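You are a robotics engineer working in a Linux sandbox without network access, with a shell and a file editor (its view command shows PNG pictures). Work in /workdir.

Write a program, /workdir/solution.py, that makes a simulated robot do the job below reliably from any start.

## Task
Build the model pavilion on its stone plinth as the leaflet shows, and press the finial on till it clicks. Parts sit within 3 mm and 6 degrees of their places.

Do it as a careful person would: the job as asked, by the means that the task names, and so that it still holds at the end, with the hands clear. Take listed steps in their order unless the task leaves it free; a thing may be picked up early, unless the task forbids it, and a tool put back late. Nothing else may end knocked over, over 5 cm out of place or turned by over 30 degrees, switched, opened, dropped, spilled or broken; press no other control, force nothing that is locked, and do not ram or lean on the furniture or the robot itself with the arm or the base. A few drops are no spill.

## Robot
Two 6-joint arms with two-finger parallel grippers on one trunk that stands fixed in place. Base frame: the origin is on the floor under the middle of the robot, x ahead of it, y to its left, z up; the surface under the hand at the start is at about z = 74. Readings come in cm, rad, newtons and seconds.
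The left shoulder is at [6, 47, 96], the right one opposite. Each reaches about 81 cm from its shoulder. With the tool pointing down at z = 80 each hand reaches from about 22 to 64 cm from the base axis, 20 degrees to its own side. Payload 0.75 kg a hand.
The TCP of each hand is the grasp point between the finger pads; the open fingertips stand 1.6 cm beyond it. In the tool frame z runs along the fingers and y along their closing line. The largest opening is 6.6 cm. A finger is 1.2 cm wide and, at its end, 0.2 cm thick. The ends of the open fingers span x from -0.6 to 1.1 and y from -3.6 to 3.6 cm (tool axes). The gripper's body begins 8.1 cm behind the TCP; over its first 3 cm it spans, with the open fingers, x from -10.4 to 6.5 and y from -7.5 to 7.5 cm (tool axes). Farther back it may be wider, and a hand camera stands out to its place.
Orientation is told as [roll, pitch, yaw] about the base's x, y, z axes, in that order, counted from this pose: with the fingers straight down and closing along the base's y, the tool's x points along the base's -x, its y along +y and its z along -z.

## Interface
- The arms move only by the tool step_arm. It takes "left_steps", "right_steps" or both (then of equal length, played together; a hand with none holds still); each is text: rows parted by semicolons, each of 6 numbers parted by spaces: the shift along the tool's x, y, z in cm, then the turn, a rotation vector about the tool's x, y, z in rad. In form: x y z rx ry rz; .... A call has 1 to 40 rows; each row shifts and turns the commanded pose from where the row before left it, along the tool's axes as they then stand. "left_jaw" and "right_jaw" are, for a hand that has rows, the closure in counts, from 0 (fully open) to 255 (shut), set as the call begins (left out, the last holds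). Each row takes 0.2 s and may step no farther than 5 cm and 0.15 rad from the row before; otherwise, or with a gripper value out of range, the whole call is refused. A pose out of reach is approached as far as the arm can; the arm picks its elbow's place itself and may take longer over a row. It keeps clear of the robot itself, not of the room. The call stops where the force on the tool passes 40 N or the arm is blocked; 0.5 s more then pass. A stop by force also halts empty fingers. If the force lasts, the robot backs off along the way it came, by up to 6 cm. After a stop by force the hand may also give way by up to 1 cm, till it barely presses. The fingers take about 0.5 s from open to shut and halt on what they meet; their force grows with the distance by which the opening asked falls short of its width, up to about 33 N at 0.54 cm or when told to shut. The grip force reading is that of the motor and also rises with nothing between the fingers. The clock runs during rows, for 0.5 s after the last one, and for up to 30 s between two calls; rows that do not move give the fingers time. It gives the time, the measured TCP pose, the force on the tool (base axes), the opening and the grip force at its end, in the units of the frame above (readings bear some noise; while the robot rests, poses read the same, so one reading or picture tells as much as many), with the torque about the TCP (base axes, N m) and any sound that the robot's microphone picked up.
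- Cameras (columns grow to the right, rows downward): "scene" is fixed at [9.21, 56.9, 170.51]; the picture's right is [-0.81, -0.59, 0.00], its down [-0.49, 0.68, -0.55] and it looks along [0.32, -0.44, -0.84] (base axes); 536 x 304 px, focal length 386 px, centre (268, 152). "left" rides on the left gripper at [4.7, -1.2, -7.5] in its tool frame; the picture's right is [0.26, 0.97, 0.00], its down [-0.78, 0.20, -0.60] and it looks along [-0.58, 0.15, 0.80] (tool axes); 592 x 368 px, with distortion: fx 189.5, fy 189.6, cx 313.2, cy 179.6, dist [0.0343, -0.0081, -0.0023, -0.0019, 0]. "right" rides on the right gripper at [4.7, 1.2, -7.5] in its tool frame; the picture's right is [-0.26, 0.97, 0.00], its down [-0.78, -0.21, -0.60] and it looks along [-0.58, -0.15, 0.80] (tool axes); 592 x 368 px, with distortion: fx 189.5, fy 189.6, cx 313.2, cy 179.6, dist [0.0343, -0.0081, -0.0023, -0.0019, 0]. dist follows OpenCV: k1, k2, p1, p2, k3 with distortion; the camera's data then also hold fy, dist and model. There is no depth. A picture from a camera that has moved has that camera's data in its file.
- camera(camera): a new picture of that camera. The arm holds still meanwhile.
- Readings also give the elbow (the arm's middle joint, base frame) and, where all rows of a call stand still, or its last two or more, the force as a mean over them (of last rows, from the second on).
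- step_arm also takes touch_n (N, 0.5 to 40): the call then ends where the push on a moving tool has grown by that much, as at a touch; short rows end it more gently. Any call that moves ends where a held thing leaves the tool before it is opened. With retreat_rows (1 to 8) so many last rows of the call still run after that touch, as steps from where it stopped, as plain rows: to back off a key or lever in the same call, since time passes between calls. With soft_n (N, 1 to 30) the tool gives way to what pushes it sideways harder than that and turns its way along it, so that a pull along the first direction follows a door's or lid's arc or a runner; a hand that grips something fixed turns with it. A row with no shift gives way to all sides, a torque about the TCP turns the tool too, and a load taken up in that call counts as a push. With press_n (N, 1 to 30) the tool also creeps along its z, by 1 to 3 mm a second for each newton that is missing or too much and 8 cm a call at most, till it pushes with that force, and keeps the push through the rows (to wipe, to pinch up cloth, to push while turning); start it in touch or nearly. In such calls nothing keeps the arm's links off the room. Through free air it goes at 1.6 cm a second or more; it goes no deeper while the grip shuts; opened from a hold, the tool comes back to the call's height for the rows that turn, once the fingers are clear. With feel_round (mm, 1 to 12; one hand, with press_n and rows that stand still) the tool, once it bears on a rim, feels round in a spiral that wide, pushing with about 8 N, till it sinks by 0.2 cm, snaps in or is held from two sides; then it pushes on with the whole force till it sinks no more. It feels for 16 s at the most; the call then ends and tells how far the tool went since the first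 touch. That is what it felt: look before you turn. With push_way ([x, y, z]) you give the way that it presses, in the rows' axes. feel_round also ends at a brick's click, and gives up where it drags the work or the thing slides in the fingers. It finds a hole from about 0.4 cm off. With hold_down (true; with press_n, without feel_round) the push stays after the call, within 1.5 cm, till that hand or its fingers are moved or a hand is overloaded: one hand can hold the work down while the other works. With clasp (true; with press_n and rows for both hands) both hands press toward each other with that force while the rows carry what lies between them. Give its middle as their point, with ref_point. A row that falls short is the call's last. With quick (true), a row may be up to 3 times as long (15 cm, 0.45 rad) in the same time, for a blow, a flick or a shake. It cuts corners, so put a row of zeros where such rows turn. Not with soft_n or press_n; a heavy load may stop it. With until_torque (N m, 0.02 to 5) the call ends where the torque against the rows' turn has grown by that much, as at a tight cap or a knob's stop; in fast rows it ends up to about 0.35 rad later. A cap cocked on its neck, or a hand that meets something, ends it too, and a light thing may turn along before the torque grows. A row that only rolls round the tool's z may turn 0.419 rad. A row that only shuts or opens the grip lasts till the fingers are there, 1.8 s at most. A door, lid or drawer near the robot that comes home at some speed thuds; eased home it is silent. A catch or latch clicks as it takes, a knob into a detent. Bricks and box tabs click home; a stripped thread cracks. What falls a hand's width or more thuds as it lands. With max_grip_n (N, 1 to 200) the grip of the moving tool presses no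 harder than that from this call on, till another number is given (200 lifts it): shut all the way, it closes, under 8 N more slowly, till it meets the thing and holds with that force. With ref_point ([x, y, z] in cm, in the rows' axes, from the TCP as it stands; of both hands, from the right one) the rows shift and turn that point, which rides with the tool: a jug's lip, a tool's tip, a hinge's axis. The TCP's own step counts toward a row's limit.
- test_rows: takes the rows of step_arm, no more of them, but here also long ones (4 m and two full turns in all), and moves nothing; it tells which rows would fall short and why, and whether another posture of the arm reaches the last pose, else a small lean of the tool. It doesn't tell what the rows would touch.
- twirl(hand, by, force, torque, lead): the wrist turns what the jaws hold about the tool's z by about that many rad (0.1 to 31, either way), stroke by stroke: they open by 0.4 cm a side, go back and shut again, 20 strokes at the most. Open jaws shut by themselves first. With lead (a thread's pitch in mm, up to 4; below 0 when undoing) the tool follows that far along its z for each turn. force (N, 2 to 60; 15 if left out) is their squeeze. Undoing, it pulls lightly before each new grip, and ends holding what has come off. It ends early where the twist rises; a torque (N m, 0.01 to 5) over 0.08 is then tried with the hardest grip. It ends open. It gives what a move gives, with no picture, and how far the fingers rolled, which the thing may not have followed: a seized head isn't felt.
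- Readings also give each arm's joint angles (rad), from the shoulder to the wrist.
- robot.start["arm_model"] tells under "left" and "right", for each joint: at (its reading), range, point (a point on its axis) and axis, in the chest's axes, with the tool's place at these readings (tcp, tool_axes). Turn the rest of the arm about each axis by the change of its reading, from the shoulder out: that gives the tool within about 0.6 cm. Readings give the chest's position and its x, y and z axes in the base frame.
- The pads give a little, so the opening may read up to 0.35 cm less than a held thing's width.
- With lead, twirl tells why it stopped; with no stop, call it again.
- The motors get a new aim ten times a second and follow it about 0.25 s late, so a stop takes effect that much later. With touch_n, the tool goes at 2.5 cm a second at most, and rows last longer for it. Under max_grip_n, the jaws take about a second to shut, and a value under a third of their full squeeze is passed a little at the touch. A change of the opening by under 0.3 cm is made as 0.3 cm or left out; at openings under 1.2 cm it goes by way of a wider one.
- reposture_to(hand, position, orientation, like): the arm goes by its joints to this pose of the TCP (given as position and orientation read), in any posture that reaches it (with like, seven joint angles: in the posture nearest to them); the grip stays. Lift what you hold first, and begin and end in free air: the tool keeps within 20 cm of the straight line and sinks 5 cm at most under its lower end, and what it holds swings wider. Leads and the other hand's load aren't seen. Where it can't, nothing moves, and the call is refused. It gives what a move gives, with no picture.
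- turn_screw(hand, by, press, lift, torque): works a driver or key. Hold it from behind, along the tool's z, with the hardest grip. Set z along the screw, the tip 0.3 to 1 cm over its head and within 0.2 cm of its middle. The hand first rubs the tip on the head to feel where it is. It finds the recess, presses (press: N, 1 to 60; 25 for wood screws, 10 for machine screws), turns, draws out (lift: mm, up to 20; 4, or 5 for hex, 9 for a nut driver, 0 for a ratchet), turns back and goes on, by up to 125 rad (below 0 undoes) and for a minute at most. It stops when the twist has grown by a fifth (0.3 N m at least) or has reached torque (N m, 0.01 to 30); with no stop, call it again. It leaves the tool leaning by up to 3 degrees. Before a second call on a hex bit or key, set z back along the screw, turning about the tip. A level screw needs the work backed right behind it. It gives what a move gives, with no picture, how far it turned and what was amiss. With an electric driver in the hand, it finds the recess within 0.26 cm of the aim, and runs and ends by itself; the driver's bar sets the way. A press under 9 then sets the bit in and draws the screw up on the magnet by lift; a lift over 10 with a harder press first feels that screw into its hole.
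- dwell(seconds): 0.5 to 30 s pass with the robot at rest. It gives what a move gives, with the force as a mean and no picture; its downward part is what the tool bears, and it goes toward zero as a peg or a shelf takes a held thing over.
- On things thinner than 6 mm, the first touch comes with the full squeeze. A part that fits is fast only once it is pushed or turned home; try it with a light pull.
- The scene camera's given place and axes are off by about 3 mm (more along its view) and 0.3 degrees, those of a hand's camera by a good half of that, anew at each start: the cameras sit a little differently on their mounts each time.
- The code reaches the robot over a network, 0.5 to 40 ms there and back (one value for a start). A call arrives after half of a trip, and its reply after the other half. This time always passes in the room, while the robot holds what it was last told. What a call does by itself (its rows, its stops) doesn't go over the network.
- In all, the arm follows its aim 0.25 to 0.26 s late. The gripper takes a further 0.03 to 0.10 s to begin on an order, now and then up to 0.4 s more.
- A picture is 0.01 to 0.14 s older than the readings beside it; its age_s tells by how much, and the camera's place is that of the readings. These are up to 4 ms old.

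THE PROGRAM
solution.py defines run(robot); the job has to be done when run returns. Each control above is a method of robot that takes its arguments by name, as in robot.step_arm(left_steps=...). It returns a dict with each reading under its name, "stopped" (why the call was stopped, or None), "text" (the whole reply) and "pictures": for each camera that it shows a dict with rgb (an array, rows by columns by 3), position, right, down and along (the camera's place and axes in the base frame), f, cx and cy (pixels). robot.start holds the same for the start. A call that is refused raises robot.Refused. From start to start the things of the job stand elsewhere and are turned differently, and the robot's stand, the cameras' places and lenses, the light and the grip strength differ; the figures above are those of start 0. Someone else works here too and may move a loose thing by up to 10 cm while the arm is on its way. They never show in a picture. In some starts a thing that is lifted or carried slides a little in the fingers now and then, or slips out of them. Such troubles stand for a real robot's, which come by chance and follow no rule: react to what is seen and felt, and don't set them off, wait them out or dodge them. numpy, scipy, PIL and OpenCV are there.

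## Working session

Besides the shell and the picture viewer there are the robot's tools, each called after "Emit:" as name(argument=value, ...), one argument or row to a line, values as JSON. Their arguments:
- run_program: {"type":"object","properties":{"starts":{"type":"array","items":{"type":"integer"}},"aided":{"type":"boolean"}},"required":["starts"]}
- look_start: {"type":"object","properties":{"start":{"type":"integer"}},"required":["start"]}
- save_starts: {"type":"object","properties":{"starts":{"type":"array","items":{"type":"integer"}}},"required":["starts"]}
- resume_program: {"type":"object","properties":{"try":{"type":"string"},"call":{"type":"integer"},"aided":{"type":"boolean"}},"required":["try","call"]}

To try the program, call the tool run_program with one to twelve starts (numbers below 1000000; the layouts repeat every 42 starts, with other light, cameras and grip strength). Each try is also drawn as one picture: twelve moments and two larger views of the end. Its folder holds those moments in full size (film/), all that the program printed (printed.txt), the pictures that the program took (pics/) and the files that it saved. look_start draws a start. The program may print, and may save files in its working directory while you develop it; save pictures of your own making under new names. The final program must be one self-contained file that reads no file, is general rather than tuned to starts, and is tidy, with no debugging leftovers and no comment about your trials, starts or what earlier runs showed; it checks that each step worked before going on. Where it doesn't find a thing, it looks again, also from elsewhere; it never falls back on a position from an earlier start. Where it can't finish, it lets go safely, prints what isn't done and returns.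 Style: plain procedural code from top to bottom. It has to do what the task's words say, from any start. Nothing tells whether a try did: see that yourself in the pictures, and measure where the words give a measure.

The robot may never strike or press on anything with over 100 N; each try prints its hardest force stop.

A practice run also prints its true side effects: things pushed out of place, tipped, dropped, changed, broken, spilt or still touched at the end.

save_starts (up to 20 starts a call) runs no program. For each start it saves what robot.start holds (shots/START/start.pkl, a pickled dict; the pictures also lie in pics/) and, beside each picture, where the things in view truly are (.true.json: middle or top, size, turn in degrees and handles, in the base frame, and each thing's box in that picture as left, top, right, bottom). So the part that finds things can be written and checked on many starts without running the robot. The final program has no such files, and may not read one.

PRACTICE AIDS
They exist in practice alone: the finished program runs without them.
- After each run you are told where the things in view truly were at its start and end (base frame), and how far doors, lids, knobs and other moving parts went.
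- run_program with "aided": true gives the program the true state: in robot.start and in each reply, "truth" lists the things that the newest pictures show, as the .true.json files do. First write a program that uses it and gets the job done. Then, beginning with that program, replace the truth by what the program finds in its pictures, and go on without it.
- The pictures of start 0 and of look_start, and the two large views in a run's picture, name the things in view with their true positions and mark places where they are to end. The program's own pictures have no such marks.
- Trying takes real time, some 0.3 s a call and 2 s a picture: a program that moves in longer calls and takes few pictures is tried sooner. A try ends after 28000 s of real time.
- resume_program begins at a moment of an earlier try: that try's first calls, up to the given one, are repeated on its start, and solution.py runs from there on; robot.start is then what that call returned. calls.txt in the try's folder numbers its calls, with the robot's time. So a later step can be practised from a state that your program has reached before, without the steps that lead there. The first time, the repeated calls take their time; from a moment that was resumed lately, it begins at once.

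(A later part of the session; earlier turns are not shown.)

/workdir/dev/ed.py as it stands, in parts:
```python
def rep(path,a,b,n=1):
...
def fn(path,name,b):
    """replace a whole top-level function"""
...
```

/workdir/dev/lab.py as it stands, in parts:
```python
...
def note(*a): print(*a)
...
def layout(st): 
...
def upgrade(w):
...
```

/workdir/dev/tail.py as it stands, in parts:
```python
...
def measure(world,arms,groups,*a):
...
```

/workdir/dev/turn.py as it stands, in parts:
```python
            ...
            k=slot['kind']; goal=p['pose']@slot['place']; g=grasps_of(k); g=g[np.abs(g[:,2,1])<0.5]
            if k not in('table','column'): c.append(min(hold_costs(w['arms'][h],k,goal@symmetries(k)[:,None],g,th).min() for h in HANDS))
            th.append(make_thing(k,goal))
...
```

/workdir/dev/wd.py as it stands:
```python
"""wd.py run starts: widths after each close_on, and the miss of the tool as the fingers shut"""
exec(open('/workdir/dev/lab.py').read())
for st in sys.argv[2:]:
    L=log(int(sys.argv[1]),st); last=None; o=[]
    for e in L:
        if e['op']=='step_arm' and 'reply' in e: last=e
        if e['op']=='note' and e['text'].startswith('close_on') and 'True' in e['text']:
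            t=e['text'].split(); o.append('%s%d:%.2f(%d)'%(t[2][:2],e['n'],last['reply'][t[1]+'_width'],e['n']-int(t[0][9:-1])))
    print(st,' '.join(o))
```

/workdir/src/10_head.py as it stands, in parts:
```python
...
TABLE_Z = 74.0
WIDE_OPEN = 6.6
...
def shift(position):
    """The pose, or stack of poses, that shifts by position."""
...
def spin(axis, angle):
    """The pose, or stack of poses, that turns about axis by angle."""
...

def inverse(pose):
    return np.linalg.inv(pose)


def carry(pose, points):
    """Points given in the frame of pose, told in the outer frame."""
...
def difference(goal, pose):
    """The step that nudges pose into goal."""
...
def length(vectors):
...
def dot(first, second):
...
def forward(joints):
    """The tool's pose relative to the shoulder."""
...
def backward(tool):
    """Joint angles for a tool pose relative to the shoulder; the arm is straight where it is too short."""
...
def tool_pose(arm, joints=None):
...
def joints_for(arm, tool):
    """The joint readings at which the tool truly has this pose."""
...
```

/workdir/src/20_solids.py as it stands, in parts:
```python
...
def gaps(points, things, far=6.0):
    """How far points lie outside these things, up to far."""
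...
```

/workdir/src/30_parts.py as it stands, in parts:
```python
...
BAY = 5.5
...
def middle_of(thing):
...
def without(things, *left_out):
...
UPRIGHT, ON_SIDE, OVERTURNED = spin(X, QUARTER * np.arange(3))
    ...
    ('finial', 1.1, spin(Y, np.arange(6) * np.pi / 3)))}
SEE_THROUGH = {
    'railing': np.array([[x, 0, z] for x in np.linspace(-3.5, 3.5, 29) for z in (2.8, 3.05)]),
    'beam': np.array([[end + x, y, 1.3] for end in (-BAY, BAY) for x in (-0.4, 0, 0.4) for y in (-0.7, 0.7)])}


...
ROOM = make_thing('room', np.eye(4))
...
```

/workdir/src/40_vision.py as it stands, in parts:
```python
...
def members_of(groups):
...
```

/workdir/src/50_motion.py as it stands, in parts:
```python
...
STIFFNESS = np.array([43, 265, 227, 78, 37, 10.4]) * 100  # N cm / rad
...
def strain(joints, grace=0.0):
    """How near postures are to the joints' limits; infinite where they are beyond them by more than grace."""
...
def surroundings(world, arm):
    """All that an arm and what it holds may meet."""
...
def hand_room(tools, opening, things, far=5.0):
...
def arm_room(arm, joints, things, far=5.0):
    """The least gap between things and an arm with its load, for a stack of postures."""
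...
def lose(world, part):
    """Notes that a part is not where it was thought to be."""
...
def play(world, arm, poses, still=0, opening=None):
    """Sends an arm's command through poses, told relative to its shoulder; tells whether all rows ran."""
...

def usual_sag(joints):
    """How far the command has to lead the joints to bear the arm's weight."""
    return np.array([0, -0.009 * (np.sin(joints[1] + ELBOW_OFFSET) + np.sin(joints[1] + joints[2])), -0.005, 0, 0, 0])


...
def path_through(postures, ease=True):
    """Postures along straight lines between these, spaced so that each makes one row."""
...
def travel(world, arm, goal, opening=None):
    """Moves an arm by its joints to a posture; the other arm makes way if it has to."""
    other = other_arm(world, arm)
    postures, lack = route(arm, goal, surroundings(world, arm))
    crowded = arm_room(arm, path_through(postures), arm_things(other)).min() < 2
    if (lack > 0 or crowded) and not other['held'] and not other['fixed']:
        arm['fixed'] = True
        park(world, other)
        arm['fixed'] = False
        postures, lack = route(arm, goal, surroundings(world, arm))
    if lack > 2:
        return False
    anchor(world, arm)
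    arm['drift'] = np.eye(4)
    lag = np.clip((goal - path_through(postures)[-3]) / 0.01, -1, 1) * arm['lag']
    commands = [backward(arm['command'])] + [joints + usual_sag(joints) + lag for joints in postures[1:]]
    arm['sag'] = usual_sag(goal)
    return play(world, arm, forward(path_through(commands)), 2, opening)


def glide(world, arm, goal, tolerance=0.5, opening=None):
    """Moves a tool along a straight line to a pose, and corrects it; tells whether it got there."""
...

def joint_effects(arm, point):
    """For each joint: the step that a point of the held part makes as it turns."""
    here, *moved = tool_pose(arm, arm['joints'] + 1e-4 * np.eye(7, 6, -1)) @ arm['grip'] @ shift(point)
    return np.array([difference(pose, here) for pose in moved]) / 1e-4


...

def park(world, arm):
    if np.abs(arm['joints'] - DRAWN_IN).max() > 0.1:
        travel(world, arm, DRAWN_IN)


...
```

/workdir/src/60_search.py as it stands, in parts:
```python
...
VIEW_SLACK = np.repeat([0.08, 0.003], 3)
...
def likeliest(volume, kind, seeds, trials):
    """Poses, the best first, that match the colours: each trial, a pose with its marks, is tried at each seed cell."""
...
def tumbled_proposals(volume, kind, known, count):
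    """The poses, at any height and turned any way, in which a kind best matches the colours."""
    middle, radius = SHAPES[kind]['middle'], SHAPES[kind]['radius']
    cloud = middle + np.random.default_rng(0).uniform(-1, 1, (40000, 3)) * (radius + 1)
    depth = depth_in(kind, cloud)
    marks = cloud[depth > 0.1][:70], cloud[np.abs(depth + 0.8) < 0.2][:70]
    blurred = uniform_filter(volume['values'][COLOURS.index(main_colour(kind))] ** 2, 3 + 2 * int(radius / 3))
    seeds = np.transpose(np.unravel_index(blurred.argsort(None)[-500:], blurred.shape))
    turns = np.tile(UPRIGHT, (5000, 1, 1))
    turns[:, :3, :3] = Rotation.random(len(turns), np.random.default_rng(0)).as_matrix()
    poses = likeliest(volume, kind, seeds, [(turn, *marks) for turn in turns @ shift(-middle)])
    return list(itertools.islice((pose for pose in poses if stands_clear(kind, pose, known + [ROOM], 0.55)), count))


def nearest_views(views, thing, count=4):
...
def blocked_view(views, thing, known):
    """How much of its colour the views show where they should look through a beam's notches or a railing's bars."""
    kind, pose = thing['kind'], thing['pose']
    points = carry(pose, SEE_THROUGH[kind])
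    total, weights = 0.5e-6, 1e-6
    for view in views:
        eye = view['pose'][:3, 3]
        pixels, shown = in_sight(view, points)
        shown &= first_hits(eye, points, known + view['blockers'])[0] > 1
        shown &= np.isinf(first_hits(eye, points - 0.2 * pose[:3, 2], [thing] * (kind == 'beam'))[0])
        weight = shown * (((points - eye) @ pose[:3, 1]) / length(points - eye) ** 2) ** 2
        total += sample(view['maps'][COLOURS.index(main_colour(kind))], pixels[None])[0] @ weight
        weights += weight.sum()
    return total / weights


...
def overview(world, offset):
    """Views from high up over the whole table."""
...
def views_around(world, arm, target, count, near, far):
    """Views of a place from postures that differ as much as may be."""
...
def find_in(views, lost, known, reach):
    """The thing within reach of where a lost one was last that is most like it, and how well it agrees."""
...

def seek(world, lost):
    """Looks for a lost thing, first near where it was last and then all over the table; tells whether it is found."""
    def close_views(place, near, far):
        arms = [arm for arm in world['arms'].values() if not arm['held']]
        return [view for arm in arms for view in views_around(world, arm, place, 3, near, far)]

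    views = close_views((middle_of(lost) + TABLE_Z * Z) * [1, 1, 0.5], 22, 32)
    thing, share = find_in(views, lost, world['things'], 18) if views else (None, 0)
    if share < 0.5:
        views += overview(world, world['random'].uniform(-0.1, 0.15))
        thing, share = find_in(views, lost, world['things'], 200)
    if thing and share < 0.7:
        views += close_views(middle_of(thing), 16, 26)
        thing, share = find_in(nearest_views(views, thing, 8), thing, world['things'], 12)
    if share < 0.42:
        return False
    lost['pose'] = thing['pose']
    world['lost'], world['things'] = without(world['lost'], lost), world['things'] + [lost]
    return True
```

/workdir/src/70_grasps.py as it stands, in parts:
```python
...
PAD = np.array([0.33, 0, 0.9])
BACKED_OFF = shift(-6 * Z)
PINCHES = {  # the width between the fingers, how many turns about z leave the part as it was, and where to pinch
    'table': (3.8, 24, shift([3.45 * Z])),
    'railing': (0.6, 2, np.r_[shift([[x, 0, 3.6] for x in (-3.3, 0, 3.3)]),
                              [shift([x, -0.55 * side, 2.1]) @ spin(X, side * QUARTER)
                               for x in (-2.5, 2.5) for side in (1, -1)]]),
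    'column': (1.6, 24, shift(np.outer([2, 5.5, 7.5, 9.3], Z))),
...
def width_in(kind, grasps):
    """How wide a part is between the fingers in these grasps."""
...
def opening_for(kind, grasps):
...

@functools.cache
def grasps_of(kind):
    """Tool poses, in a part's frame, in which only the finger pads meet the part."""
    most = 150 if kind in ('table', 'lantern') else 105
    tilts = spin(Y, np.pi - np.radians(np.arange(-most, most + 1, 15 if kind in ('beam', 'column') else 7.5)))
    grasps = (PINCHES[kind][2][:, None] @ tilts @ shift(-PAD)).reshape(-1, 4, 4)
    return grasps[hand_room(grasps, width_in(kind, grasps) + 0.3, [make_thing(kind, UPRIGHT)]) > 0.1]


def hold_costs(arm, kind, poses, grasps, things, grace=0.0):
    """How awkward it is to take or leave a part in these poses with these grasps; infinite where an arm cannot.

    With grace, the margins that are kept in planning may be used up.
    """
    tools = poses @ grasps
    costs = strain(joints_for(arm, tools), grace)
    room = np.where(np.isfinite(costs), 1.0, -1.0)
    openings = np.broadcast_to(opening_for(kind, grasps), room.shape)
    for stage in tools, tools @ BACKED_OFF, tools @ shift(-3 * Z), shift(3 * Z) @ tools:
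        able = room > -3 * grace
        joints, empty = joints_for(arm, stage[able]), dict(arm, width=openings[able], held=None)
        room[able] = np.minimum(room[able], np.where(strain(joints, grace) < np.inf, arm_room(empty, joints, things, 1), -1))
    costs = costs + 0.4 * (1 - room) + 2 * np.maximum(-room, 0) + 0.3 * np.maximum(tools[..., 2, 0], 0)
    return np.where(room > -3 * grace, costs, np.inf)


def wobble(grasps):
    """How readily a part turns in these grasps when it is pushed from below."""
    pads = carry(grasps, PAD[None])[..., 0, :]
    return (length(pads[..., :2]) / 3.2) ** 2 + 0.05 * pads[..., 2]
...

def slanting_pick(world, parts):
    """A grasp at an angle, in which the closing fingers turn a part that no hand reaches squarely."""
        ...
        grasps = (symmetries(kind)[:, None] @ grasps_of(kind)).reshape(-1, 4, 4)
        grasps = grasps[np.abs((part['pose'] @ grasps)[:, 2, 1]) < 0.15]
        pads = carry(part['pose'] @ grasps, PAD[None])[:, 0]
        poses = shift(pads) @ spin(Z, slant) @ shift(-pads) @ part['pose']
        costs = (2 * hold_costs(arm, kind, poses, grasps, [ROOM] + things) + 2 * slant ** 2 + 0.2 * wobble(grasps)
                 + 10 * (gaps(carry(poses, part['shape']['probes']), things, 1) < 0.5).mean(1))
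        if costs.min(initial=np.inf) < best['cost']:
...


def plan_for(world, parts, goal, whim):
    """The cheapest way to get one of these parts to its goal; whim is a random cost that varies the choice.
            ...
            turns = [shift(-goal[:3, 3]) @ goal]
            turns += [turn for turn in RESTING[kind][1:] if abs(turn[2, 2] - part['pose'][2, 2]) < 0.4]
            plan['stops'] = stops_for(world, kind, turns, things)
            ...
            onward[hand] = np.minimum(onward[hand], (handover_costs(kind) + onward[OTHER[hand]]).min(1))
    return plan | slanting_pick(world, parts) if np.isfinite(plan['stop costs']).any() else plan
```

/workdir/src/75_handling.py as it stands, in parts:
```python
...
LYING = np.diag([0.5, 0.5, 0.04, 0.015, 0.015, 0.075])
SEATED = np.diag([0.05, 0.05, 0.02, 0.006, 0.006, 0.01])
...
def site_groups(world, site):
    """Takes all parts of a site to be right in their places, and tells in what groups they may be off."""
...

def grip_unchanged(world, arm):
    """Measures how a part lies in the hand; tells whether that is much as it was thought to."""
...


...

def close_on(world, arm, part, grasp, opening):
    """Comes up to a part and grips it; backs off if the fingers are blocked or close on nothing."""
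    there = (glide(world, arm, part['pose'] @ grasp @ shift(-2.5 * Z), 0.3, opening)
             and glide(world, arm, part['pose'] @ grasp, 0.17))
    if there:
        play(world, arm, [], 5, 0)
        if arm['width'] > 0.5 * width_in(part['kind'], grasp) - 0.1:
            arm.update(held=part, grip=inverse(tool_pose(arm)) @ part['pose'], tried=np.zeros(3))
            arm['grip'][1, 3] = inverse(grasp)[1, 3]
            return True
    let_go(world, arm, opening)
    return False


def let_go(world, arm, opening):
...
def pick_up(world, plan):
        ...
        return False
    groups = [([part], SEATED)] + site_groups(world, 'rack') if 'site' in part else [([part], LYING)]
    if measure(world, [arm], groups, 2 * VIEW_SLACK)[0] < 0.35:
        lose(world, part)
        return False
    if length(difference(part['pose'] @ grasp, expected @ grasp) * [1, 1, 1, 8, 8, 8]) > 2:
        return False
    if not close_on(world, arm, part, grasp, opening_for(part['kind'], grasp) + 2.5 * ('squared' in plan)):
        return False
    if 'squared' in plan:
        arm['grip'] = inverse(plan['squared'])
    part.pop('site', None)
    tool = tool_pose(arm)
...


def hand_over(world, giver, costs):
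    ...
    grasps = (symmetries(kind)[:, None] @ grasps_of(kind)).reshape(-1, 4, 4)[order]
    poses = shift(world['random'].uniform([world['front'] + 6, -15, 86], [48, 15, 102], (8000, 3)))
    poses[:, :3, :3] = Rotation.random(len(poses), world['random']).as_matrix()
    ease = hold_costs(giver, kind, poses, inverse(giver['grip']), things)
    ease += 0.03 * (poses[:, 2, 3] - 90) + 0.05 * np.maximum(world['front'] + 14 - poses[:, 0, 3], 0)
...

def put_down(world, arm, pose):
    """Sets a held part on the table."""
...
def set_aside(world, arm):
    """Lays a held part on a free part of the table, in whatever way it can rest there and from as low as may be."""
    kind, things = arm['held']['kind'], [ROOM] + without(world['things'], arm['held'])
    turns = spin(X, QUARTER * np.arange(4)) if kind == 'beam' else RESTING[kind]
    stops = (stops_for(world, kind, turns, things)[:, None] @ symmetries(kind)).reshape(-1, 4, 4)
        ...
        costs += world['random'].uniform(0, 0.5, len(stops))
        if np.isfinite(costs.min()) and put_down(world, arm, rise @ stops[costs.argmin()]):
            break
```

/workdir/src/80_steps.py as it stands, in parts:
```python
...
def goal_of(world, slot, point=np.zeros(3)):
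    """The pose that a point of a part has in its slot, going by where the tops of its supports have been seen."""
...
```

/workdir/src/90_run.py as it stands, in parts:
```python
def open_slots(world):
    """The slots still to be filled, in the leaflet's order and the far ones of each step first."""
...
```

```bash
cd /workdir/dev; cat > /tmp/p1.py <<'EOF'
exec(open('/workdir/dev/ed.py').read())
rep(70,'def slanting_pick(world, parts):','def slanting_pick(world, parts, onward):')
rep(70,'''        grasps = grasps[np.abs((part['pose'] @ grasps)[:, 2, 1]) < 0.15]
''','''        level = np.abs((part['pose'] @ grasps)[:, 2, 1]) < 0.15
        grasps, rest = grasps[level], np.tile(np.minimum(onward[arm['hand']], 12), PINCHES[kind][1])[level]
''')
rep(70,'''2 * slant ** 2 + 0.2 * wobble(grasps)
                 + 10''','''2 * slant ** 2 + 0.2 * wobble(grasps)
                 + rest + 10''')
rep(70,"slanting_pick(world, parts) if","slanting_pick(world, parts, onward) if")
rep(70,"if abs(turn[2, 2] - part['pose'][2, 2]) < 0.4]","if turn[2, 2] > part['pose'][2, 2] - 0.4]")
EOF
python3 /tmp/p1.py
cat > turn2.py <<'EOF'
exec(open('/workdir/dev/lab.py').read())
for st in map(int,sys.argv[1:]):
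  for d in (-24,-18,-12,0,12,24):
    w=layout(st); w['plinth']['place']=UPRIGHT; upgrade(w); o=[]; t=time.time(); P=w['plinth']; P['pose']=P['pose']@spin(Z,np.radians(d)); tot=0
    room=gaps(carry(P['pose'],P['shape']['probes']),without(w['things'],P)).min()
    for slot in open_slots(w):
        kind=slot['kind']; goal=goal_of(w,slot)
        p=plan_for(w,[x for x in w['things'] if x['kind']==kind and x.get('site')!='plinth'],goal,0); tot+=min(p['cost'],20)
        o.append('%s%s%.1f'%('s'*('squared' in p),p['arm']['hand'][0],p['cost'])); p['part'].update(pose=goal,place=slot['place'],site='plinth')
    print('%2d %3d'%(st,d),' '.join('%5s'%x for x in o),'sum %.1f room %.1f'%(tot,room),flush=True)
EOF
(python3 turn2.py 9 18 19 21 26 > /tmp/t1.txt &  python3 turn2.py 2 10 13 16 31 > /tmp/t2.txt; wait); cat /tmp/t1.txt /tmp/t2.txt
```

```text
 9 -24  l0.5  r2.7  l1.3  l1.6  r1.0  l0.9  l0.3  l0.3  l2.9  l2.7  l1.2  l0.8  r0.5  r1.2  r0.5  r0.5 sum 18.9 room 2.6
 9 -18  l0.5  l3.2  l1.6  l0.2  r1.1  l0.8  l0.3  l0.3  l3.0  l2.0  l1.4  l0.8  r0.4  r1.2  r0.5  r0.5 sum 17.8 room 3.2
 9 -12  l0.6  l3.6  r1.6  l1.3  r1.1  l0.7  l0.3  l0.3  l3.3  l1.7  l2.2  l0.8  r0.4  r1.4  r0.6  r0.5 sum 20.4 room 3.7
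 9   0  l0.5  linf  r0.8  l0.3  r1.1  l0.5  l0.4  l0.3  l5.9  l1.4  l2.5  l0.9  r0.9  r2.1  r0.6  r0.5 sum 38.6 room 4.0
 9  12  l0.5  r0.7  l3.8  l0.4  r1.4  l0.5  l0.4  l0.3  l2.2  l1.3  l2.6  l1.1  r0.5  r1.6  r0.5  r0.5 sum 18.2 room 3.4
 9  24  l0.5  r0.9  l1.5  l1.4  r1.7  l0.8  l0.4  l0.3  l1.3  l1.3  l2.8  l1.7  r0.4  r1.1  r0.5  r0.5 sum 17.0 room 2.6
18 -24  l0.2  l0.7  l0.7  l1.6  l1.1  l0.5  l0.4  l0.4  l4.3 sl2.6  l0.9  l1.5  r2.2  l0.2  r2.0  r0.7 sum 19.9 room 4.2
18 -18  l0.2  l0.7  l0.7  l1.4  l1.2  l0.4  l0.4  l0.4  l5.9 sl2.5  l1.1  l1.5  r2.2  l0.2  r2.2  r0.7 sum 21.7 room 4.6
18 -12  l0.2  l0.7  l0.6  l1.4  l1.1  l0.4  l0.4  l0.4  l9.5 sl2.5  l1.0  l1.5  r3.5  l0.2  r2.1  l0.8 sum 26.2 room 5.1
18   0  l0.2  l2.2  l0.6  l1.4  l1.2  l0.3  l0.4  l0.4  l2.7 sl2.5  l1.8  l1.4 sr12.2  l0.2  r2.2  l0.8 sum 30.4 room 4.3
18  12  l0.2  l3.5  l0.5  l1.4  l1.5  l0.4  l0.3  l0.4  l1.3 sl2.5  l5.2  l1.4  r3.6  l0.2  r2.2  l0.8 sum 25.3 room 3.0
18  24  l0.2  l4.2  l0.5  l1.4  l1.2  l0.4  l0.3  l0.4  l1.1 sl2.5  l4.6  l1.5  r2.2  l0.2  r2.0  l0.8 sum 23.4 room 2.4
19 -24  l2.7  r8.0  r0.5  r1.8  r1.1  r0.5  r0.7  r1.2  l5.9  l1.8  l3.5  l3.5  r0.2  r0.2  r0.2  r0.6 sum 32.3 room 0.1
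19 -18  l2.7  r7.2  r0.6  r1.3  r1.3  r0.5  r0.7  r1.2  l5.9  l2.0  l3.6  l3.2  r0.2  r0.2  r0.2  r0.6 sum 31.5 room 0.9
19 -12  l2.7  r4.6  r1.4  r1.2  r1.1  r0.5  r0.8  r1.2  l4.4  l1.9  l4.1  l3.2  r0.2  r0.2  r0.3  r0.6 sum 28.2 room 1.7
19   0  l2.7  r5.2  r1.2  r1.1  r1.2  r0.5  r0.8  r1.2  l2.7  l1.9  l9.3  l3.1  r0.2  r0.2  r0.3  r1.3 sum 32.9 room 2.7
19  12  l2.7  linf  r0.5  r0.2  r1.1  r0.5  r0.7  r1.2  l2.5  l2.0  linf  l2.9  r0.2  r0.2  r0.4  r1.3 sum 56.3 room 3.0
19  24  l2.7  linf  r0.3  r0.5  r0.9  r0.6  r0.7  r1.2  l2.6  l2.4 l14.7  l3.3  r0.3  r0.2  r0.4  r1.3 sum 52.1 room 2.8
21 -24  l2.6  r2.0  l2.2  l2.2  r0.9  r1.3  l0.4  l2.6  l2.4  l1.9  l3.2  l2.1  r0.2  r0.2  r0.4  r0.4 sum 24.8 room 5.3
21 -18  l2.6  r4.0  l2.7  l2.2  r1.0  r1.3  l0.4  l2.6  l2.3  l1.9  l4.7  l2.1  r0.2  r0.2  r0.3  r0.4 sum 28.9 room 5.3
21 -12  l2.7  linf  r0.5  l2.2  r0.9  r1.3  l0.5  l2.6  l2.3  l1.9  l9.6  l2.1  r0.2  r0.2  r0.3  r0.4 sum 47.7 room 5.1
21   0  l2.6  l4.5  r0.5  l2.2  l0.9  r0.8  l0.5  l2.6  l2.4  l2.1 l10.5  l2.1  r0.2  r0.2  r0.3  r0.4 sum 32.8 room 5.1
21  12  l2.6  l3.7  r0.5  l2.5  r0.8  l0.6  l2.4  l0.8  l2.4  l2.5  l4.6  l2.1  r0.2  r0.2  r0.3  r0.5 sum 26.8 room 4.9
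21  24  l2.6  l2.8  r0.5  l2.1  r0.9  l0.5  l2.4  l1.1  l2.4  l2.5  l2.9  l2.1  r0.2  r0.2  r0.3  r0.5 sum 24.3 room 4.1
26 -24  r0.7  l1.9  l3.2  l3.6  l2.9  l0.4  l2.2  l0.4  l1.9 sl5.7  l3.0 sl5.1  r0.9  r0.4  r0.5  r1.3 sum 34.0 room 2.8
26 -18  r0.7  l1.6  l3.1  l3.2  l2.9  l0.4  l2.4  l0.6  l1.9 sl5.6  l3.1 sl4.9  r0.9  r0.3  r0.6  r1.3 sum 33.2 room 3.5
26 -12  r0.7  l1.4  l3.2  l2.4  l1.8  l0.4  l2.3  l0.6  l1.5 sl5.9  l4.1 sl4.5  r0.9  r0.3  r0.5  r1.3 sum 31.7 room 4.0
26   0  r0.7  l0.8  l6.3  l2.2  l1.2  l0.4  l2.5  l0.8  l1.1 sl5.9  l8.3 sl3.5  r1.5  r0.4  r0.5  r1.3 sum 37.4 room 4.5
26  12  r0.7  linf  l1.5  l0.9  l0.8  l2.6  l0.4  l1.3  l1.5 sl5.9 l10.2 sl3.1  r1.2  r0.3  r0.5  r1.3 sum 52.2 room 4.5
26  24  r0.7  l3.9  l3.1  l2.4  l0.6  l2.8  l0.4  l2.2  l3.0 sl6.0 l10.1 sl3.4  r0.9  r0.3  r0.4  r1.3 sum 41.5 room 3.8
 2 -24  r0.3  l0.2  l2.5  l1.4  l0.7  l0.3  l2.3  l0.3  l2.7  l3.4  l0.7 sl3.1  r0.3  r0.2  r0.3  r0.5 sum 19.3 room 4.9
 2 -18  r0.3  l0.2  l2.6  l1.7  l0.7  l0.3  l2.4  l0.3  l2.7  l3.4  l0.7 sl3.5  r0.2  r0.2  r0.3  r0.5 sum 20.0 room 4.9
 2 -12  r0.3  l0.2  l3.0  l2.2  l0.5  l0.3  l2.4  l0.4  l2.7  l3.2  l0.7 sl4.0  r0.3  r0.2  r0.3  r0.5 sum 21.2 room 5.1
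 2   0  r0.3  l0.2  l5.7  l2.1  l0.4  l0.3  l2.4  l0.7  l3.3  l3.2  l0.7 sl4.0  r0.5  r0.3  r0.2  r0.5 sum 25.0 room 6.0
 2  12  r0.3  l1.4  l0.5  l2.1  l0.4  l2.4  l0.3  l0.8  l1.7  l3.4  l1.0 sl4.3  r0.3  r0.2  r0.3  r0.5 sum 19.8 room 6.0
 2  24  r0.3  l0.9  l1.6  l2.2  l0.4  l2.5  l0.3  l1.2  l1.2  l3.7  l1.7 sl4.9  r0.3  r0.2  r0.3  r0.6 sum 22.3 room 5.7
10 -24  r1.8  l2.3  l2.0  l2.1  l2.5  l0.5  l2.4  l1.8  r1.5 sl5.6  l3.7  l1.9  r0.2  r0.2  r0.2  r0.4 sum 29.0 room 2.6
10 -18  r1.8  l2.1  l2.1  l2.1  l2.6  l0.4  l2.4  l2.0  r1.5 sl5.4  l4.4  l1.9  r0.2  r0.2  r0.2  r0.4 sum 29.8 room 3.3
10 -12  r1.8  l2.7  l2.4  l2.1  l2.6  l0.5  l2.4  l2.2  r1.7 sl5.4  l3.4  l1.9  r0.2  r0.2  r0.2  r0.4 sum 30.0 room 4.1
10   0  r1.7  l4.7  l2.2  l2.1  l2.6  l2.5  l0.5  l2.1  r3.0 sl5.4  l2.5  l1.9  r0.2  r0.2  r0.2  r0.4 sum 32.1 room 3.8
10  12  r1.8  linf  l2.1  l2.8  l1.9  l2.5  l0.5  l2.2  r6.2 sl5.4  l2.4  l2.4  r0.2  r0.2  r0.2  r0.4 sum 51.0 room 2.7
10  24  r1.8  l4.7  l2.8  l3.7  l1.0  l2.4  l0.5  l2.3  r4.2 sl5.5  l2.4  l2.4  r0.2  r0.2  r0.2  r0.4 sum 34.7 room 1.2
13 -24  l0.9  l5.1  l3.3  l1.9  l2.5  l0.9  l0.3  l0.3  l3.8  l1.6  l2.3 sl1.9  r1.1  l0.2  r0.8  r0.4 sum 27.3 room 3.7
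13 -18  l0.8  linf  l3.2  l0.8  l2.4  l0.6  l0.5  l0.3  l5.6  l1.4  l2.7 sl1.9  r1.6  l0.2  r0.8  r0.4 sum 43.3 room 3.4
13 -12  l0.8  linf  l2.6  l0.9  l2.6  l0.5  l0.5  l0.3  r7.8  l1.2  l2.7 sl2.0  r2.5  l0.5  r0.7  r0.4 sum 45.9 room 3.4
13   0  l0.8  l2.3  l4.5  l1.9  l3.1  l0.7  l0.5  l0.3  l3.3  l1.1  l2.6 sl2.1  r1.3  l0.2  r0.6  r0.4 sum 25.7 room 4.1
13  12  l0.8  l3.0  l2.8  l2.1  l3.1  l0.9  l0.4  l0.3  l2.1  l1.4  l2.9 sl2.5  r0.9  l0.2  r0.8  r0.4 sum 24.6 room 2.7
13  24  l0.8  l3.3  l2.0  l3.5  l2.8  l1.3  l0.4  l0.4  l2.6  l1.6  l3.5 sl4.8  r0.7  l0.4  r0.7  r0.4 sum 29.3 room 3.1
16 -24  r0.6  l1.6  l2.1  l2.5  l2.5  l0.4  l2.2  l1.0  l1.3  l2.2  l2.5  l2.3  r0.2  r0.5  r0.3  r0.4 sum 22.7 room 1.8
16 -18  r0.6  l1.2  l2.2  l2.3  l2.4  l0.4  l2.2  l1.3  l1.2  l2.2  l2.5  l2.3  r0.2  r0.3  r0.3  r0.4 sum 22.0 room 2.4
16 -12  r0.6  l1.3  l2.6  l2.2  l1.6  l0.4  l2.2  l1.5  l1.4  l2.2  l2.7  l1.9  r0.2  r0.3  r0.3  r0.4 sum 21.8 room 3.1
16   0  r0.6  l4.8  l2.4  l1.8  l1.1  l2.2  l0.4  l2.2  l2.2  l2.2  l5.1  l1.2  r0.2  r0.3  r0.4  r0.4 sum 27.7 room 3.1
16  12  r0.6  l3.9  l2.3  l1.6  l0.8  l2.4  l0.4  l2.2  l2.6  l2.4 l10.2  l1.5  r0.2  r0.6  r0.4  r0.4 sum 32.5 room 1.8
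16  24  r0.6  l2.9  l2.3  l2.2  l0.6  l2.5  l0.5  l2.2  l2.4  l2.5  l2.8  l2.3  r0.2  r0.6  r0.3  r0.4 sum 25.4 room 0.9
31 -24  r0.8  l2.1  l0.6  l1.9  l3.1  l1.0  l0.5  l0.4  l2.6  l1.1  l2.6 sl2.6  r0.5  r0.3  r0.4  r0.4 sum 21.0 room 5.0
31 -18  r0.8  l2.5  l0.8  l2.0  l3.1  l1.3  l0.5  l0.4  l2.0  l1.1  l2.8 sl3.0  r0.5  r0.3  r0.4  r0.4 sum 21.8 room 4.6
31 -12  r0.8  l2.6  l0.9  l3.5  l3.5  l1.5  l0.5  l0.4  l1.7  l1.1  l2.9 sl4.0  r0.4  r0.3  r0.4  r0.4 sum 24.9 room 4.0
31   0  l0.9  l3.0  l1.2  l3.3  l3.7  l2.1  l0.4  l0.4  l2.0  l1.4  l3.1 sl5.1  r0.6  r0.5  r0.4  r0.4 sum 28.4 room 2.5
31  12  r0.8  l3.1  l1.7  l3.3  l2.6  l2.8  l0.4  l0.4  l1.8  l1.7  l3.9 sl5.4  r0.6  r0.6  r0.4  r0.4 sum 29.9 room 2.4
31  24  r0.8  l3.3  l2.0  l2.7  l2.6  l1.9  l0.4  l0.4  l1.6  l1.2  l3.0 sl5.0  r0.6  r0.3  r0.4  r0.4 sum 26.6 room 3.5
```

```bash
cd /workdir/dev; cat > turn2.py <<'EOF'
exec(open('/workdir/dev/lab.py').read())
for st in map(int,sys.argv[1:]):
  for dx,dy,d in ((-3.5,0,0),(-2.5,2.5,0),(-2.5,-2.5,0),(-2,2,-18),(-2,2,18),(-2,-2,-18),(-2,-2,18),(2,2,-18),(2,2,18),(2,-2,-18),(2,-2,18)):
    w=layout(st); w['plinth']['place']=UPRIGHT; upgrade(w); o=[]; t=time.time(); P=w['plinth']; P['pose']=shift([dx,dy,0])@P['pose']@spin(Z,np.radians(d)); tot=[]
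    room=gaps(carry(P['pose'],P['shape']['probes']),without(w['things'],P)).min()
    for slot in open_slots(w):
        kind=slot['kind']; goal=goal_of(w,slot)
        p=plan_for(w,[x for x in w['things'] if x['kind']==kind and x.get('site')!='plinth'],goal,0); tot.append(min(p['cost'],20))
        p['part'].update(pose=goal,place=slot['place'],site='plinth')
    print('%2d %4.1f %4.1f %3d'%(st,dx,dy,d),'sum %.1f max %.1f room %.1f'%(sum(tot),max(tot),room),flush=True)
EOF
(python3 turn2.py 9 18 19 > /tmp/t1.txt &  python3 turn2.py 21 26 10 > /tmp/t2.txt; wait); paste /tmp/t1.txt /tmp/t2.txt
```

```text
 9 -3.5  0.0   0 sum 16.1 max 4.3 room 1.9	21 -3.5  0.0   0 sum 24.0 max 3.2 room 4.8
 9 -2.5  2.5   0 sum 16.5 max 3.7 room 2.6	21 -2.5  2.5   0 sum 19.1 max 2.4 room 3.0
 9 -2.5 -2.5   0 sum 20.3 max 4.0 room 1.5	21 -2.5 -2.5   0 sum 33.8 max 10.5 room 6.0
 9 -2.0  2.0 -18 sum 16.5 max 3.3 room 3.0	21 -2.0  2.0 -18 sum 23.9 max 3.6 room 3.0
 9 -2.0  2.0  18 sum 12.6 max 2.6 room 3.0	21 -2.0  2.0  18 sum 23.7 max 3.1 room 2.0
 9 -2.0 -2.0 -18 sum 17.5 max 2.6 room 1.0	21 -2.0 -2.0 -18 sum 24.5 max 2.8 room 6.0
 9 -2.0 -2.0  18 sum 17.5 max 2.6 room 1.8	21 -2.0 -2.0  18 sum 26.0 max 3.8 room 6.0
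 9  2.0  2.0 -18 sum 21.2 max 4.2 room 4.2	21  2.0  2.0 -18 sum 48.1 max 20.0 room 3.7
 9  2.0  2.0  18 sum 21.2 max 2.9 room 2.6	21  2.0  2.0  18 sum 25.8 max 3.4 room 3.0
 9  2.0 -2.0 -18 sum 24.0 max 3.5 room 2.1	21  2.0 -2.0 -18 sum 36.2 max 8.9 room 6.0
 9  2.0 -2.0  18 sum 28.5 max 4.4 room 0.9	21  2.0 -2.0  18 sum 35.7 max 10.9 room 3.3
18 -3.5  0.0   0 sum 17.3 max 4.1 room 3.1	26 -3.5  0.0   0 sum 25.7 max 5.6 room 1.1
18 -2.5  2.5   0 sum 24.6 max 12.2 room 4.3	26 -2.5  2.5   0 sum 33.2 max 8.3 room 1.8
18 -2.5 -2.5   0 sum 19.7 max 3.1 room 2.0	26 -2.5 -2.5   0 sum 27.7 max 5.6 room 2.3
18 -2.0  2.0 -18 sum 18.2 max 5.4 room 2.8	26 -2.0  2.0 -18 sum 30.4 max 7.1 room 0.8
18 -2.0  2.0  18 sum 21.4 max 4.4 room 4.3	26 -2.0  2.0  18 sum 27.5 max 5.4 room 2.7
18 -2.0 -2.0 -18 sum 17.4 max 3.8 room 2.3	26 -2.0 -2.0 -18 sum 29.8 max 5.5 room 2.5
18 -2.0 -2.0  18 sum 17.5 max 2.9 room 0.5	26 -2.0 -2.0  18 sum 40.1 max 10.3 room 1.9
18  2.0  2.0 -18 sum 31.8 max 9.8 room 4.0	26  2.0  2.0 -18 sum 42.5 max 7.5 room 4.4
18  2.0  2.0  18 sum 33.5 max 9.2 room 3.7	26  2.0  2.0  18 sum 57.5 max 20.0 room 4.3
18  2.0 -2.0 -18 sum 26.6 max 6.9 room 3.4	26  2.0 -2.0 -18 sum 37.6 max 5.7 room 5.1
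18  2.0 -2.0  18 sum 26.1 max 4.5 room 1.0	26  2.0 -2.0  18 sum 59.7 max 20.0 room 5.7
19 -3.5  0.0   0 sum 23.2 max 4.1 room 2.9	10 -3.5  0.0   0 sum 27.0 max 5.2 room 3.9
19 -2.5  2.5   0 sum 25.9 max 5.9 room 0.4	10 -2.5  2.5   0 sum 28.3 max 5.2 room 5.1
19 -2.5 -2.5   0 sum 40.9 max 20.0 room 4.6	10 -2.5 -2.5   0 sum 28.2 max 5.4 room 1.5
19 -2.0  2.0 -18 sum 22.8 max 3.6 room 0.0	10 -2.0  2.0 -18 sum 24.4 max 5.5 room 5.0
19 -2.0  2.0  18 sum 49.7 max 20.0 room 0.5	10 -2.0  2.0  18 sum 30.6 max 5.4 room 4.1
19 -2.0 -2.0 -18 sum 25.8 max 4.1 room 3.6	10 -2.0 -2.0 -18 sum 28.4 max 5.4 room 1.0
19 -2.0 -2.0  18 sum 55.2 max 20.0 room 4.4	10 -2.0 -2.0  18 sum 36.0 max 6.0 room 1.0
19  2.0  2.0 -18 sum 35.5 max 7.2 room 0.0	10  2.0  2.0 -18 sum 30.6 max 5.4 room 4.5
19  2.0  2.0  18 sum 60.0 max 20.0 room 1.5	10  2.0  2.0  18 sum 49.7 max 20.0 room 3.7
19  2.0 -2.0 -18 sum 45.1 max 20.0 room 1.0	10  2.0 -2.0 -18 sum 33.2 max 5.3 room 1.6
19  2.0 -2.0  18 sum 56.9 max 20.0 room 3.8	10  2.0 -2.0  18 sum 54.2 max 20.0 room 0.4
```

```bash
cd /workdir/dev; cat > /tmp/p2.py <<'EOF'
exec(open('/workdir/dev/ed.py').read())
# ---- poses
rep(10,'''def inverse(pose):''','''def random_turns(count, random):
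    poses = shift(np.zeros((count, 3)))
    poses[:, :3, :3] = Rotation.random(count, random).as_matrix()
    return poses


def inverse(pose):''')
rep(60,'''    turns = np.tile(UPRIGHT, (5000, 1, 1))
    turns[:, :3, :3] = Rotation.random(len(turns), np.random.default_rng(0)).as_matrix()
    poses = likeliest(volume, kind, seeds, [(turn, *marks) for turn in turns @ shift(-middle)])
''','''    turns = random_turns(5000, np.random.default_rng(0)) @ shift(-middle)
    poses = likeliest(volume, kind, seeds, [(turn, *marks) for turn in turns])
''')
rep(75,'''    poses = shift(world['random'].uniform([world['front'] + 6, -15, 86], [48, 15, 102], (8000, 3)))
    poses[:, :3, :3] = Rotation.random(len(poses), world['random']).as_matrix()
''','''    places = world['random'].uniform([world['front'] + 6, -15, 86], [48, 15, 102], (8000, 3))
    poses = shift(places) @ random_turns(len(places), world['random'])
''')
# ---- motion
rep(50,'''    arm['sag'] = usual_sag(goal)
    return play(world, arm, forward(path_through(commands)), 2, opening)
''','''    friction = friction_of(arm)
    if not play(world, arm, forward(path_through(commands)), 2, opening):
        return False
    arm.update(friction, sag=usual_sag(goal) + 0.7 * (goal - arm['joints']))
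    return True
''')
rep(50,'''def usual_sag(joints):''','''def friction_of(arm):
    """What has been learnt of an arm's joints, to be put back after moves that would teach it wrongly."""
    return {name: arm[name] for name in ('sag', 'lag', 'doubt')}


def usual_sag(joints):''')
fn(50,'joint_effects','''
def joint_effects(arm, frame):
    """For each joint: the step that a frame riding on the tool makes as it turns."""
    here, *moved = tool_pose(arm, arm['joints'] + 1e-4 * np.eye(7, 6, -1)) @ frame
    return np.array([difference(pose, here) for pose in moved]) / 1e-4
''')
rep(50,"joint_effects(arm, point)","joint_effects(arm, arm['grip'] @ shift(point))",2)
rep(50,'''def park(world, arm):''','''def ease_off(world, arm, friction, rows=1):
    """Takes the load off an arm that may have touched something, and puts back what was known of its friction."""
    arm.update(friction)
    slack = arm['joints'] + arm['sag']
    play(world, arm, forward(np.linspace(backward(arm['command']), slack, rows + 1)[1:]))


def shove(world, arm, frame, shifts, forces):
    """Moves a frame riding on the tool through these shifts from where it is, bearing on with these forces."""
    friction, effects = friction_of(arm), joint_effects(arm, frame)
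    turns = shifts @ inverse(effects)[:3]
    leads = turns + np.clip(turns / 0.002, -1, 1) * arm['lag'] + forces @ effects[:, :3].T / STIFFNESS
    play(world, arm, forward(arm['joints'] + arm['sag'] + leads), 1)
    ease_off(world, arm, friction)


def bear_on(world, arm, frame, way, distance):
    """Forces a frame riding on the tool one way, ever harder, till it has gone that far, strays or a held part clicks."""
    friction, start = friction_of(arm), tool_pose(arm) @ frame
    force, gone, trim = 4, 0.0, np.zeros(6)
    while force < 38 and gone < distance and 'clicked' not in (arm['held'] or ()):
        astray, effects = difference(shift(gone * way) @ start, tool_pose(arm) @ frame), joint_effects(arm, frame)
        turns = astray @ inverse(effects)
        trim += 0.5 * turns
        lead = friction['sag'] + turns + trim + force * effects[:, :3] @ way / STIFFNESS
        if length(astray[:3]) > 0.8 or not play(world, arm, [forward(arm['joints'] + lead)], 1):
            break
        before, gone = gone, (tool_pose(arm) @ frame - start)[:3, 3] @ way
        note('  press', force, gone, astray * [10, 10, 10, 1000, 1000, 1000])
        force += 3 * (gone - before < 0.25)
    ease_off(world, arm, friction, 5)


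def park(world, arm):''')
# ---- seeking
rep(30,'''SEE_THROUGH = {
    'railing': np.array([[x, 0, z] for x in np.linspace(-3.5, 3.5, 29) for z in (2.8, 3.05)]),
    'beam': np.array([[end + x, y, 1.3] for end in (-BAY, BAY) for x in (-0.4, 0, 0.4) for y in (-0.7, 0.7)])}
''','''OPENINGS = {  # points in notches, between bars and on panes, and the sides from which they show
    'railing': np.array([[[x, 0, z], side] for x in np.linspace(-3.5, 3.5, 29) for z in (2.8, 3.05) for side in (Y, -Y)]),
    'beam': np.array([[[end + x, y, 1.3], side] for end in (-BAY, BAY) for x in (-0.4, 0, 0.4) for y in (-0.7, 0.7)
                      for side in (Y, -Y)]),
    'lantern': np.array([[2.09 * side + along * np.cross(Z, side) + 2.95 * Z, side]
                         for along in (-1.1, -0.37, 0.37, 1.1) for side in (X, Y, -X, -Y)])}
''')
rep(60,'''    """How much of its colour the views show where they should look through a beam's notches or a railing's bars."""
    kind, pose = thing['kind'], thing['pose']
    points = carry(pose, SEE_THROUGH[kind])
''','''    """How much of a thing's colour the views show where its openings should be."""
    kind, pose = thing['kind'], thing['pose']
    points, sides = carry(pose, OPENINGS[kind][:, 0]), OPENINGS[kind][:, 1] @ pose[:3, :3].T
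''')
rep(60,"weight = shown * (((points - eye) @ pose[:3, 1]) / length(points - eye) ** 2) ** 2","weight = shown * (np.maximum(dot(eye - points, sides), 0) / length(eye - points) ** 2) ** 2")
rep(60,"SEE_THROUGH","OPENINGS")
rep(60,'''def seek(world, lost):''','''def close_views(world, place, near, far):
    """Views of a place by each hand that is free."""
    return [view for arm in world['arms'].values() if not arm['held']
            for view in views_around(world, arm, place, 3, near, far)]


def seek(world, lost):''')
fn(60,'seek','''
def seek(world, lost):
    """Looks for a lost thing, first near where it was last and then all over the table; tells whether it is found."""
    known = world['things']
    views = close_views(world, (middle_of(lost) + TABLE_Z * Z) * [1, 1, 0.5], 22, 32)
    thing, share = find_in(views, lost, known, 18) if views else (None, 0)
    if share < 0.5:
        views += overview(world, world['random'].uniform(-0.1, 0.15))
        thing, share = find_in(views, lost, known, 200)
    if thing:
        world['things'] = known + [thing]
        views += close_views(world, middle_of(thing), 14, 21)
        thing, share = find_in(nearest_views(views, thing, 8), thing, known, 12)
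    world['things'] = known
    if share < 0.42:
        return False
    lost['pose'] = thing['pose']
    world['lost'], world['things'] = without(world['lost'], lost), known + [lost]
    return True
''')
# ---- grasps
fn(70,'hold_costs','''
@functools.cache
def pokes():
    """Tool poses in which the shut fingertips, coming along x, are the first to touch a face at the origin."""
    turns = random_turns(8000, np.random.default_rng(0))
    turns = turns[turns[:, 0, 2] > 0.45]
    return turns @ shift(-np.clip(turns[:, 0, :3] / 0.3, -1, 1) * [0.5, 0.2, 0]) @ inverse(FINGERTIP)


def tool_costs(arm, tools, openings, things, grace=0.0):
    """How awkward it is to bring a tool to these poses and back; infinite where an arm cannot.

    With grace, the margins that are kept in planning may be used up.
    """
    costs = strain(joints_for(arm, tools), grace)
    room = np.where(np.isfinite(costs), 1.0, -1.0)
    openings = np.broadcast_to(openings, room.shape)
    for stage in tools, tools @ BACKED_OFF, tools @ shift(-3 * Z), shift(3 * Z) @ tools:
        able = room > -3 * grace
        joints, empty = joints_for(arm, stage[able]), dict(arm, width=openings[able], held=None)
        room[able] = np.minimum(room[able], np.where(strain(joints, grace) < np.inf, arm_room(empty, joints, things, 1), -1))
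    costs = costs + 0.4 * (1 - room) + 2 * np.maximum(-room, 0) + 0.3 * np.maximum(tools[..., 2, 0], 0)
    return np.where(room > -3 * grace, costs, np.inf)


def hold_costs(arm, kind, poses, grasps, things, grace=0.0):
    """How awkward it is to take or leave a part in these poses with these grasps."""
    return tool_costs(arm, poses @ grasps, opening_for(kind, grasps), things, grace)
''')
rep(70,'''BACKED_OFF = shift(-6 * Z)
''','''FINGERTIP = shift([0.36, 0, 1.6])
BACKED_OFF = shift(-6 * Z)
''')
# ---- handling
rep(75,'''def grip_unchanged(world, arm):''','''def still_there(world, arm, groups):
    """Measures the first thing of these groups; where it does not show, it counts as lost."""
    found = measure(world, [arm], groups, 2 * VIEW_SLACK)[0] >= 0.35
    if not found:
        lose(world, members_of(groups)[0])
    return found


def grip_unchanged(world, arm):''')
fn(75,'close_on','''
def close_on(world, arm, part, grasp, opening):
    """Comes up to a part and grips it; backs off if the fingers are blocked or do not find it as wide as it should be."""
    tool, width = part['pose'] @ grasp, width_in(part['kind'], grasp)
    if (glide(world, arm, tool @ shift(-4 * Z), 0.6, opening) and glide(world, arm, tool @ shift(-2 * Z), 0.3)
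            and glide(world, arm, tool, 0.17)):
        play(world, arm, [], 5, 0)
        if abs(arm['width'] + PAD_GIVE - width) < (0.11 if part['kind'] == 'beam' else 0.5 * width):
            arm.update(held=part, grip=inverse(tool_pose(arm)) @ part['pose'], tried=np.zeros(3))
            arm['grip'][1, 3] = inverse(grasp)[1, 3]
            return True
    let_go(world, arm, opening)
    return False
''')
rep(70,'''FINGERTIP =''','''PAD_GIVE = 0.09
FINGERTIP =''')
fn(75,'let_go','''
def back_off(world, arm, tool):
    glide(world, arm, shift(0.2 * Z) @ tool @ shift(-2 * Z), 1)
    glide(world, arm, shift(0.3 * Z) @ tool @ BACKED_OFF, 1)


def let_go(world, arm, opening):
    """Opens the fingers this wide, or wider where there is room, and backs off."""
    tool, spare = tool_pose(arm), np.array([0, 0.7, 1.4])
    room = hand_room(tool, np.minimum(opening + spare, WIDE_OPEN), surroundings(world, arm), 0.6)
    arm['held'] = None
    play(world, arm, [], 3, opening + spare[(room + 0.05 * spare).argmax()])
    back_off(world, arm, tool)
''')
rep(75,'''    groups = [([part], SEATED)] + site_groups(world, 'rack') if 'site' in part else [([part], LYING)]
    if measure(world, [arm], groups, 2 * VIEW_SLACK)[0] < 0.35:
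        lose(world, part)
        return False
''','''    if not still_there(world, arm, [([part], SEATED)] + site_groups(world, 'rack') if 'site' in part else [([part], LYING)]):
        return False
''')
rep(75,'''2.5 * ('squared' in plan)):
        return False
''','''2.5 * ('squared' in plan)):
        if 'site' not in part:
            lose(world, part)
        return False
''')
rep(75,'''    """Lays a held part on a free part of the table, in whatever way it can rest there and from as low as may be."""
    kind, things = arm['held']['kind'], [ROOM] + without(world['things'], arm['held'])
''','''    """Lays a held part on a free part of the table, however it can rest there, to be looked at afresh."""
    part = arm['held']
    kind, things = part['kind'], [ROOM] + without(world['things'], part)
''')
rep(75,'''put_down(world, arm, rise @ stops[costs.argmin()]):
            break
''','''put_down(world, arm, rise @ stops[costs.argmin()]):
            lose(world, part)
            break
''')
EOF
python3 /tmp/p2.py; python3 wd.py 30 1 2 4 9 10 12 13 16 18 2>&1 | tail -30 | cut -c1-200; python3 n.py 31 1 1500 2000 'press' | cut -c1-150
```

```text
Traceback (most recent call last):
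  File "/workdir/dev/wd.py", line 4, in <module>
    L=log(int(sys.argv[1]),st); last=None; o=[]
  File "<string>", line 83, in log
  File "/workdir/dev/lg.py", line 4, in load
    return pickle.loads(b''.join(open(p,'rb').read() for p in parts))
                        ~~~~~~~~^^^^^^^^^^^^^^^^^^^^^^^^^^^^^^^^^^^^
  File "/workdir/dev/lg.py", line 4, in <genexpr>
    return pickle.loads(b''.join(open(p,'rb').read() for p in parts))
                                 ~~~~^^^^^^^^
FileNotFoundError: [Errno 2] No such file or directory: '/workdir/runs/030_start1/log.pkl'
1605  press 4 [0. 0. 0. 0. 0. 0.]
1606  press 7 [ 0.36 0.91 0.50 -1.24 2.32 7.82]
1607  press 10 [ 0.15 1.28 0.74 1.06 -4.56 9.15]
1608 STOP None ['heard: snap']
1608  press 13 [-2.23 3.49 2.29 -5.54 -7.79 8.68]
1609 press_home[1605] left -> None 0.0s
```

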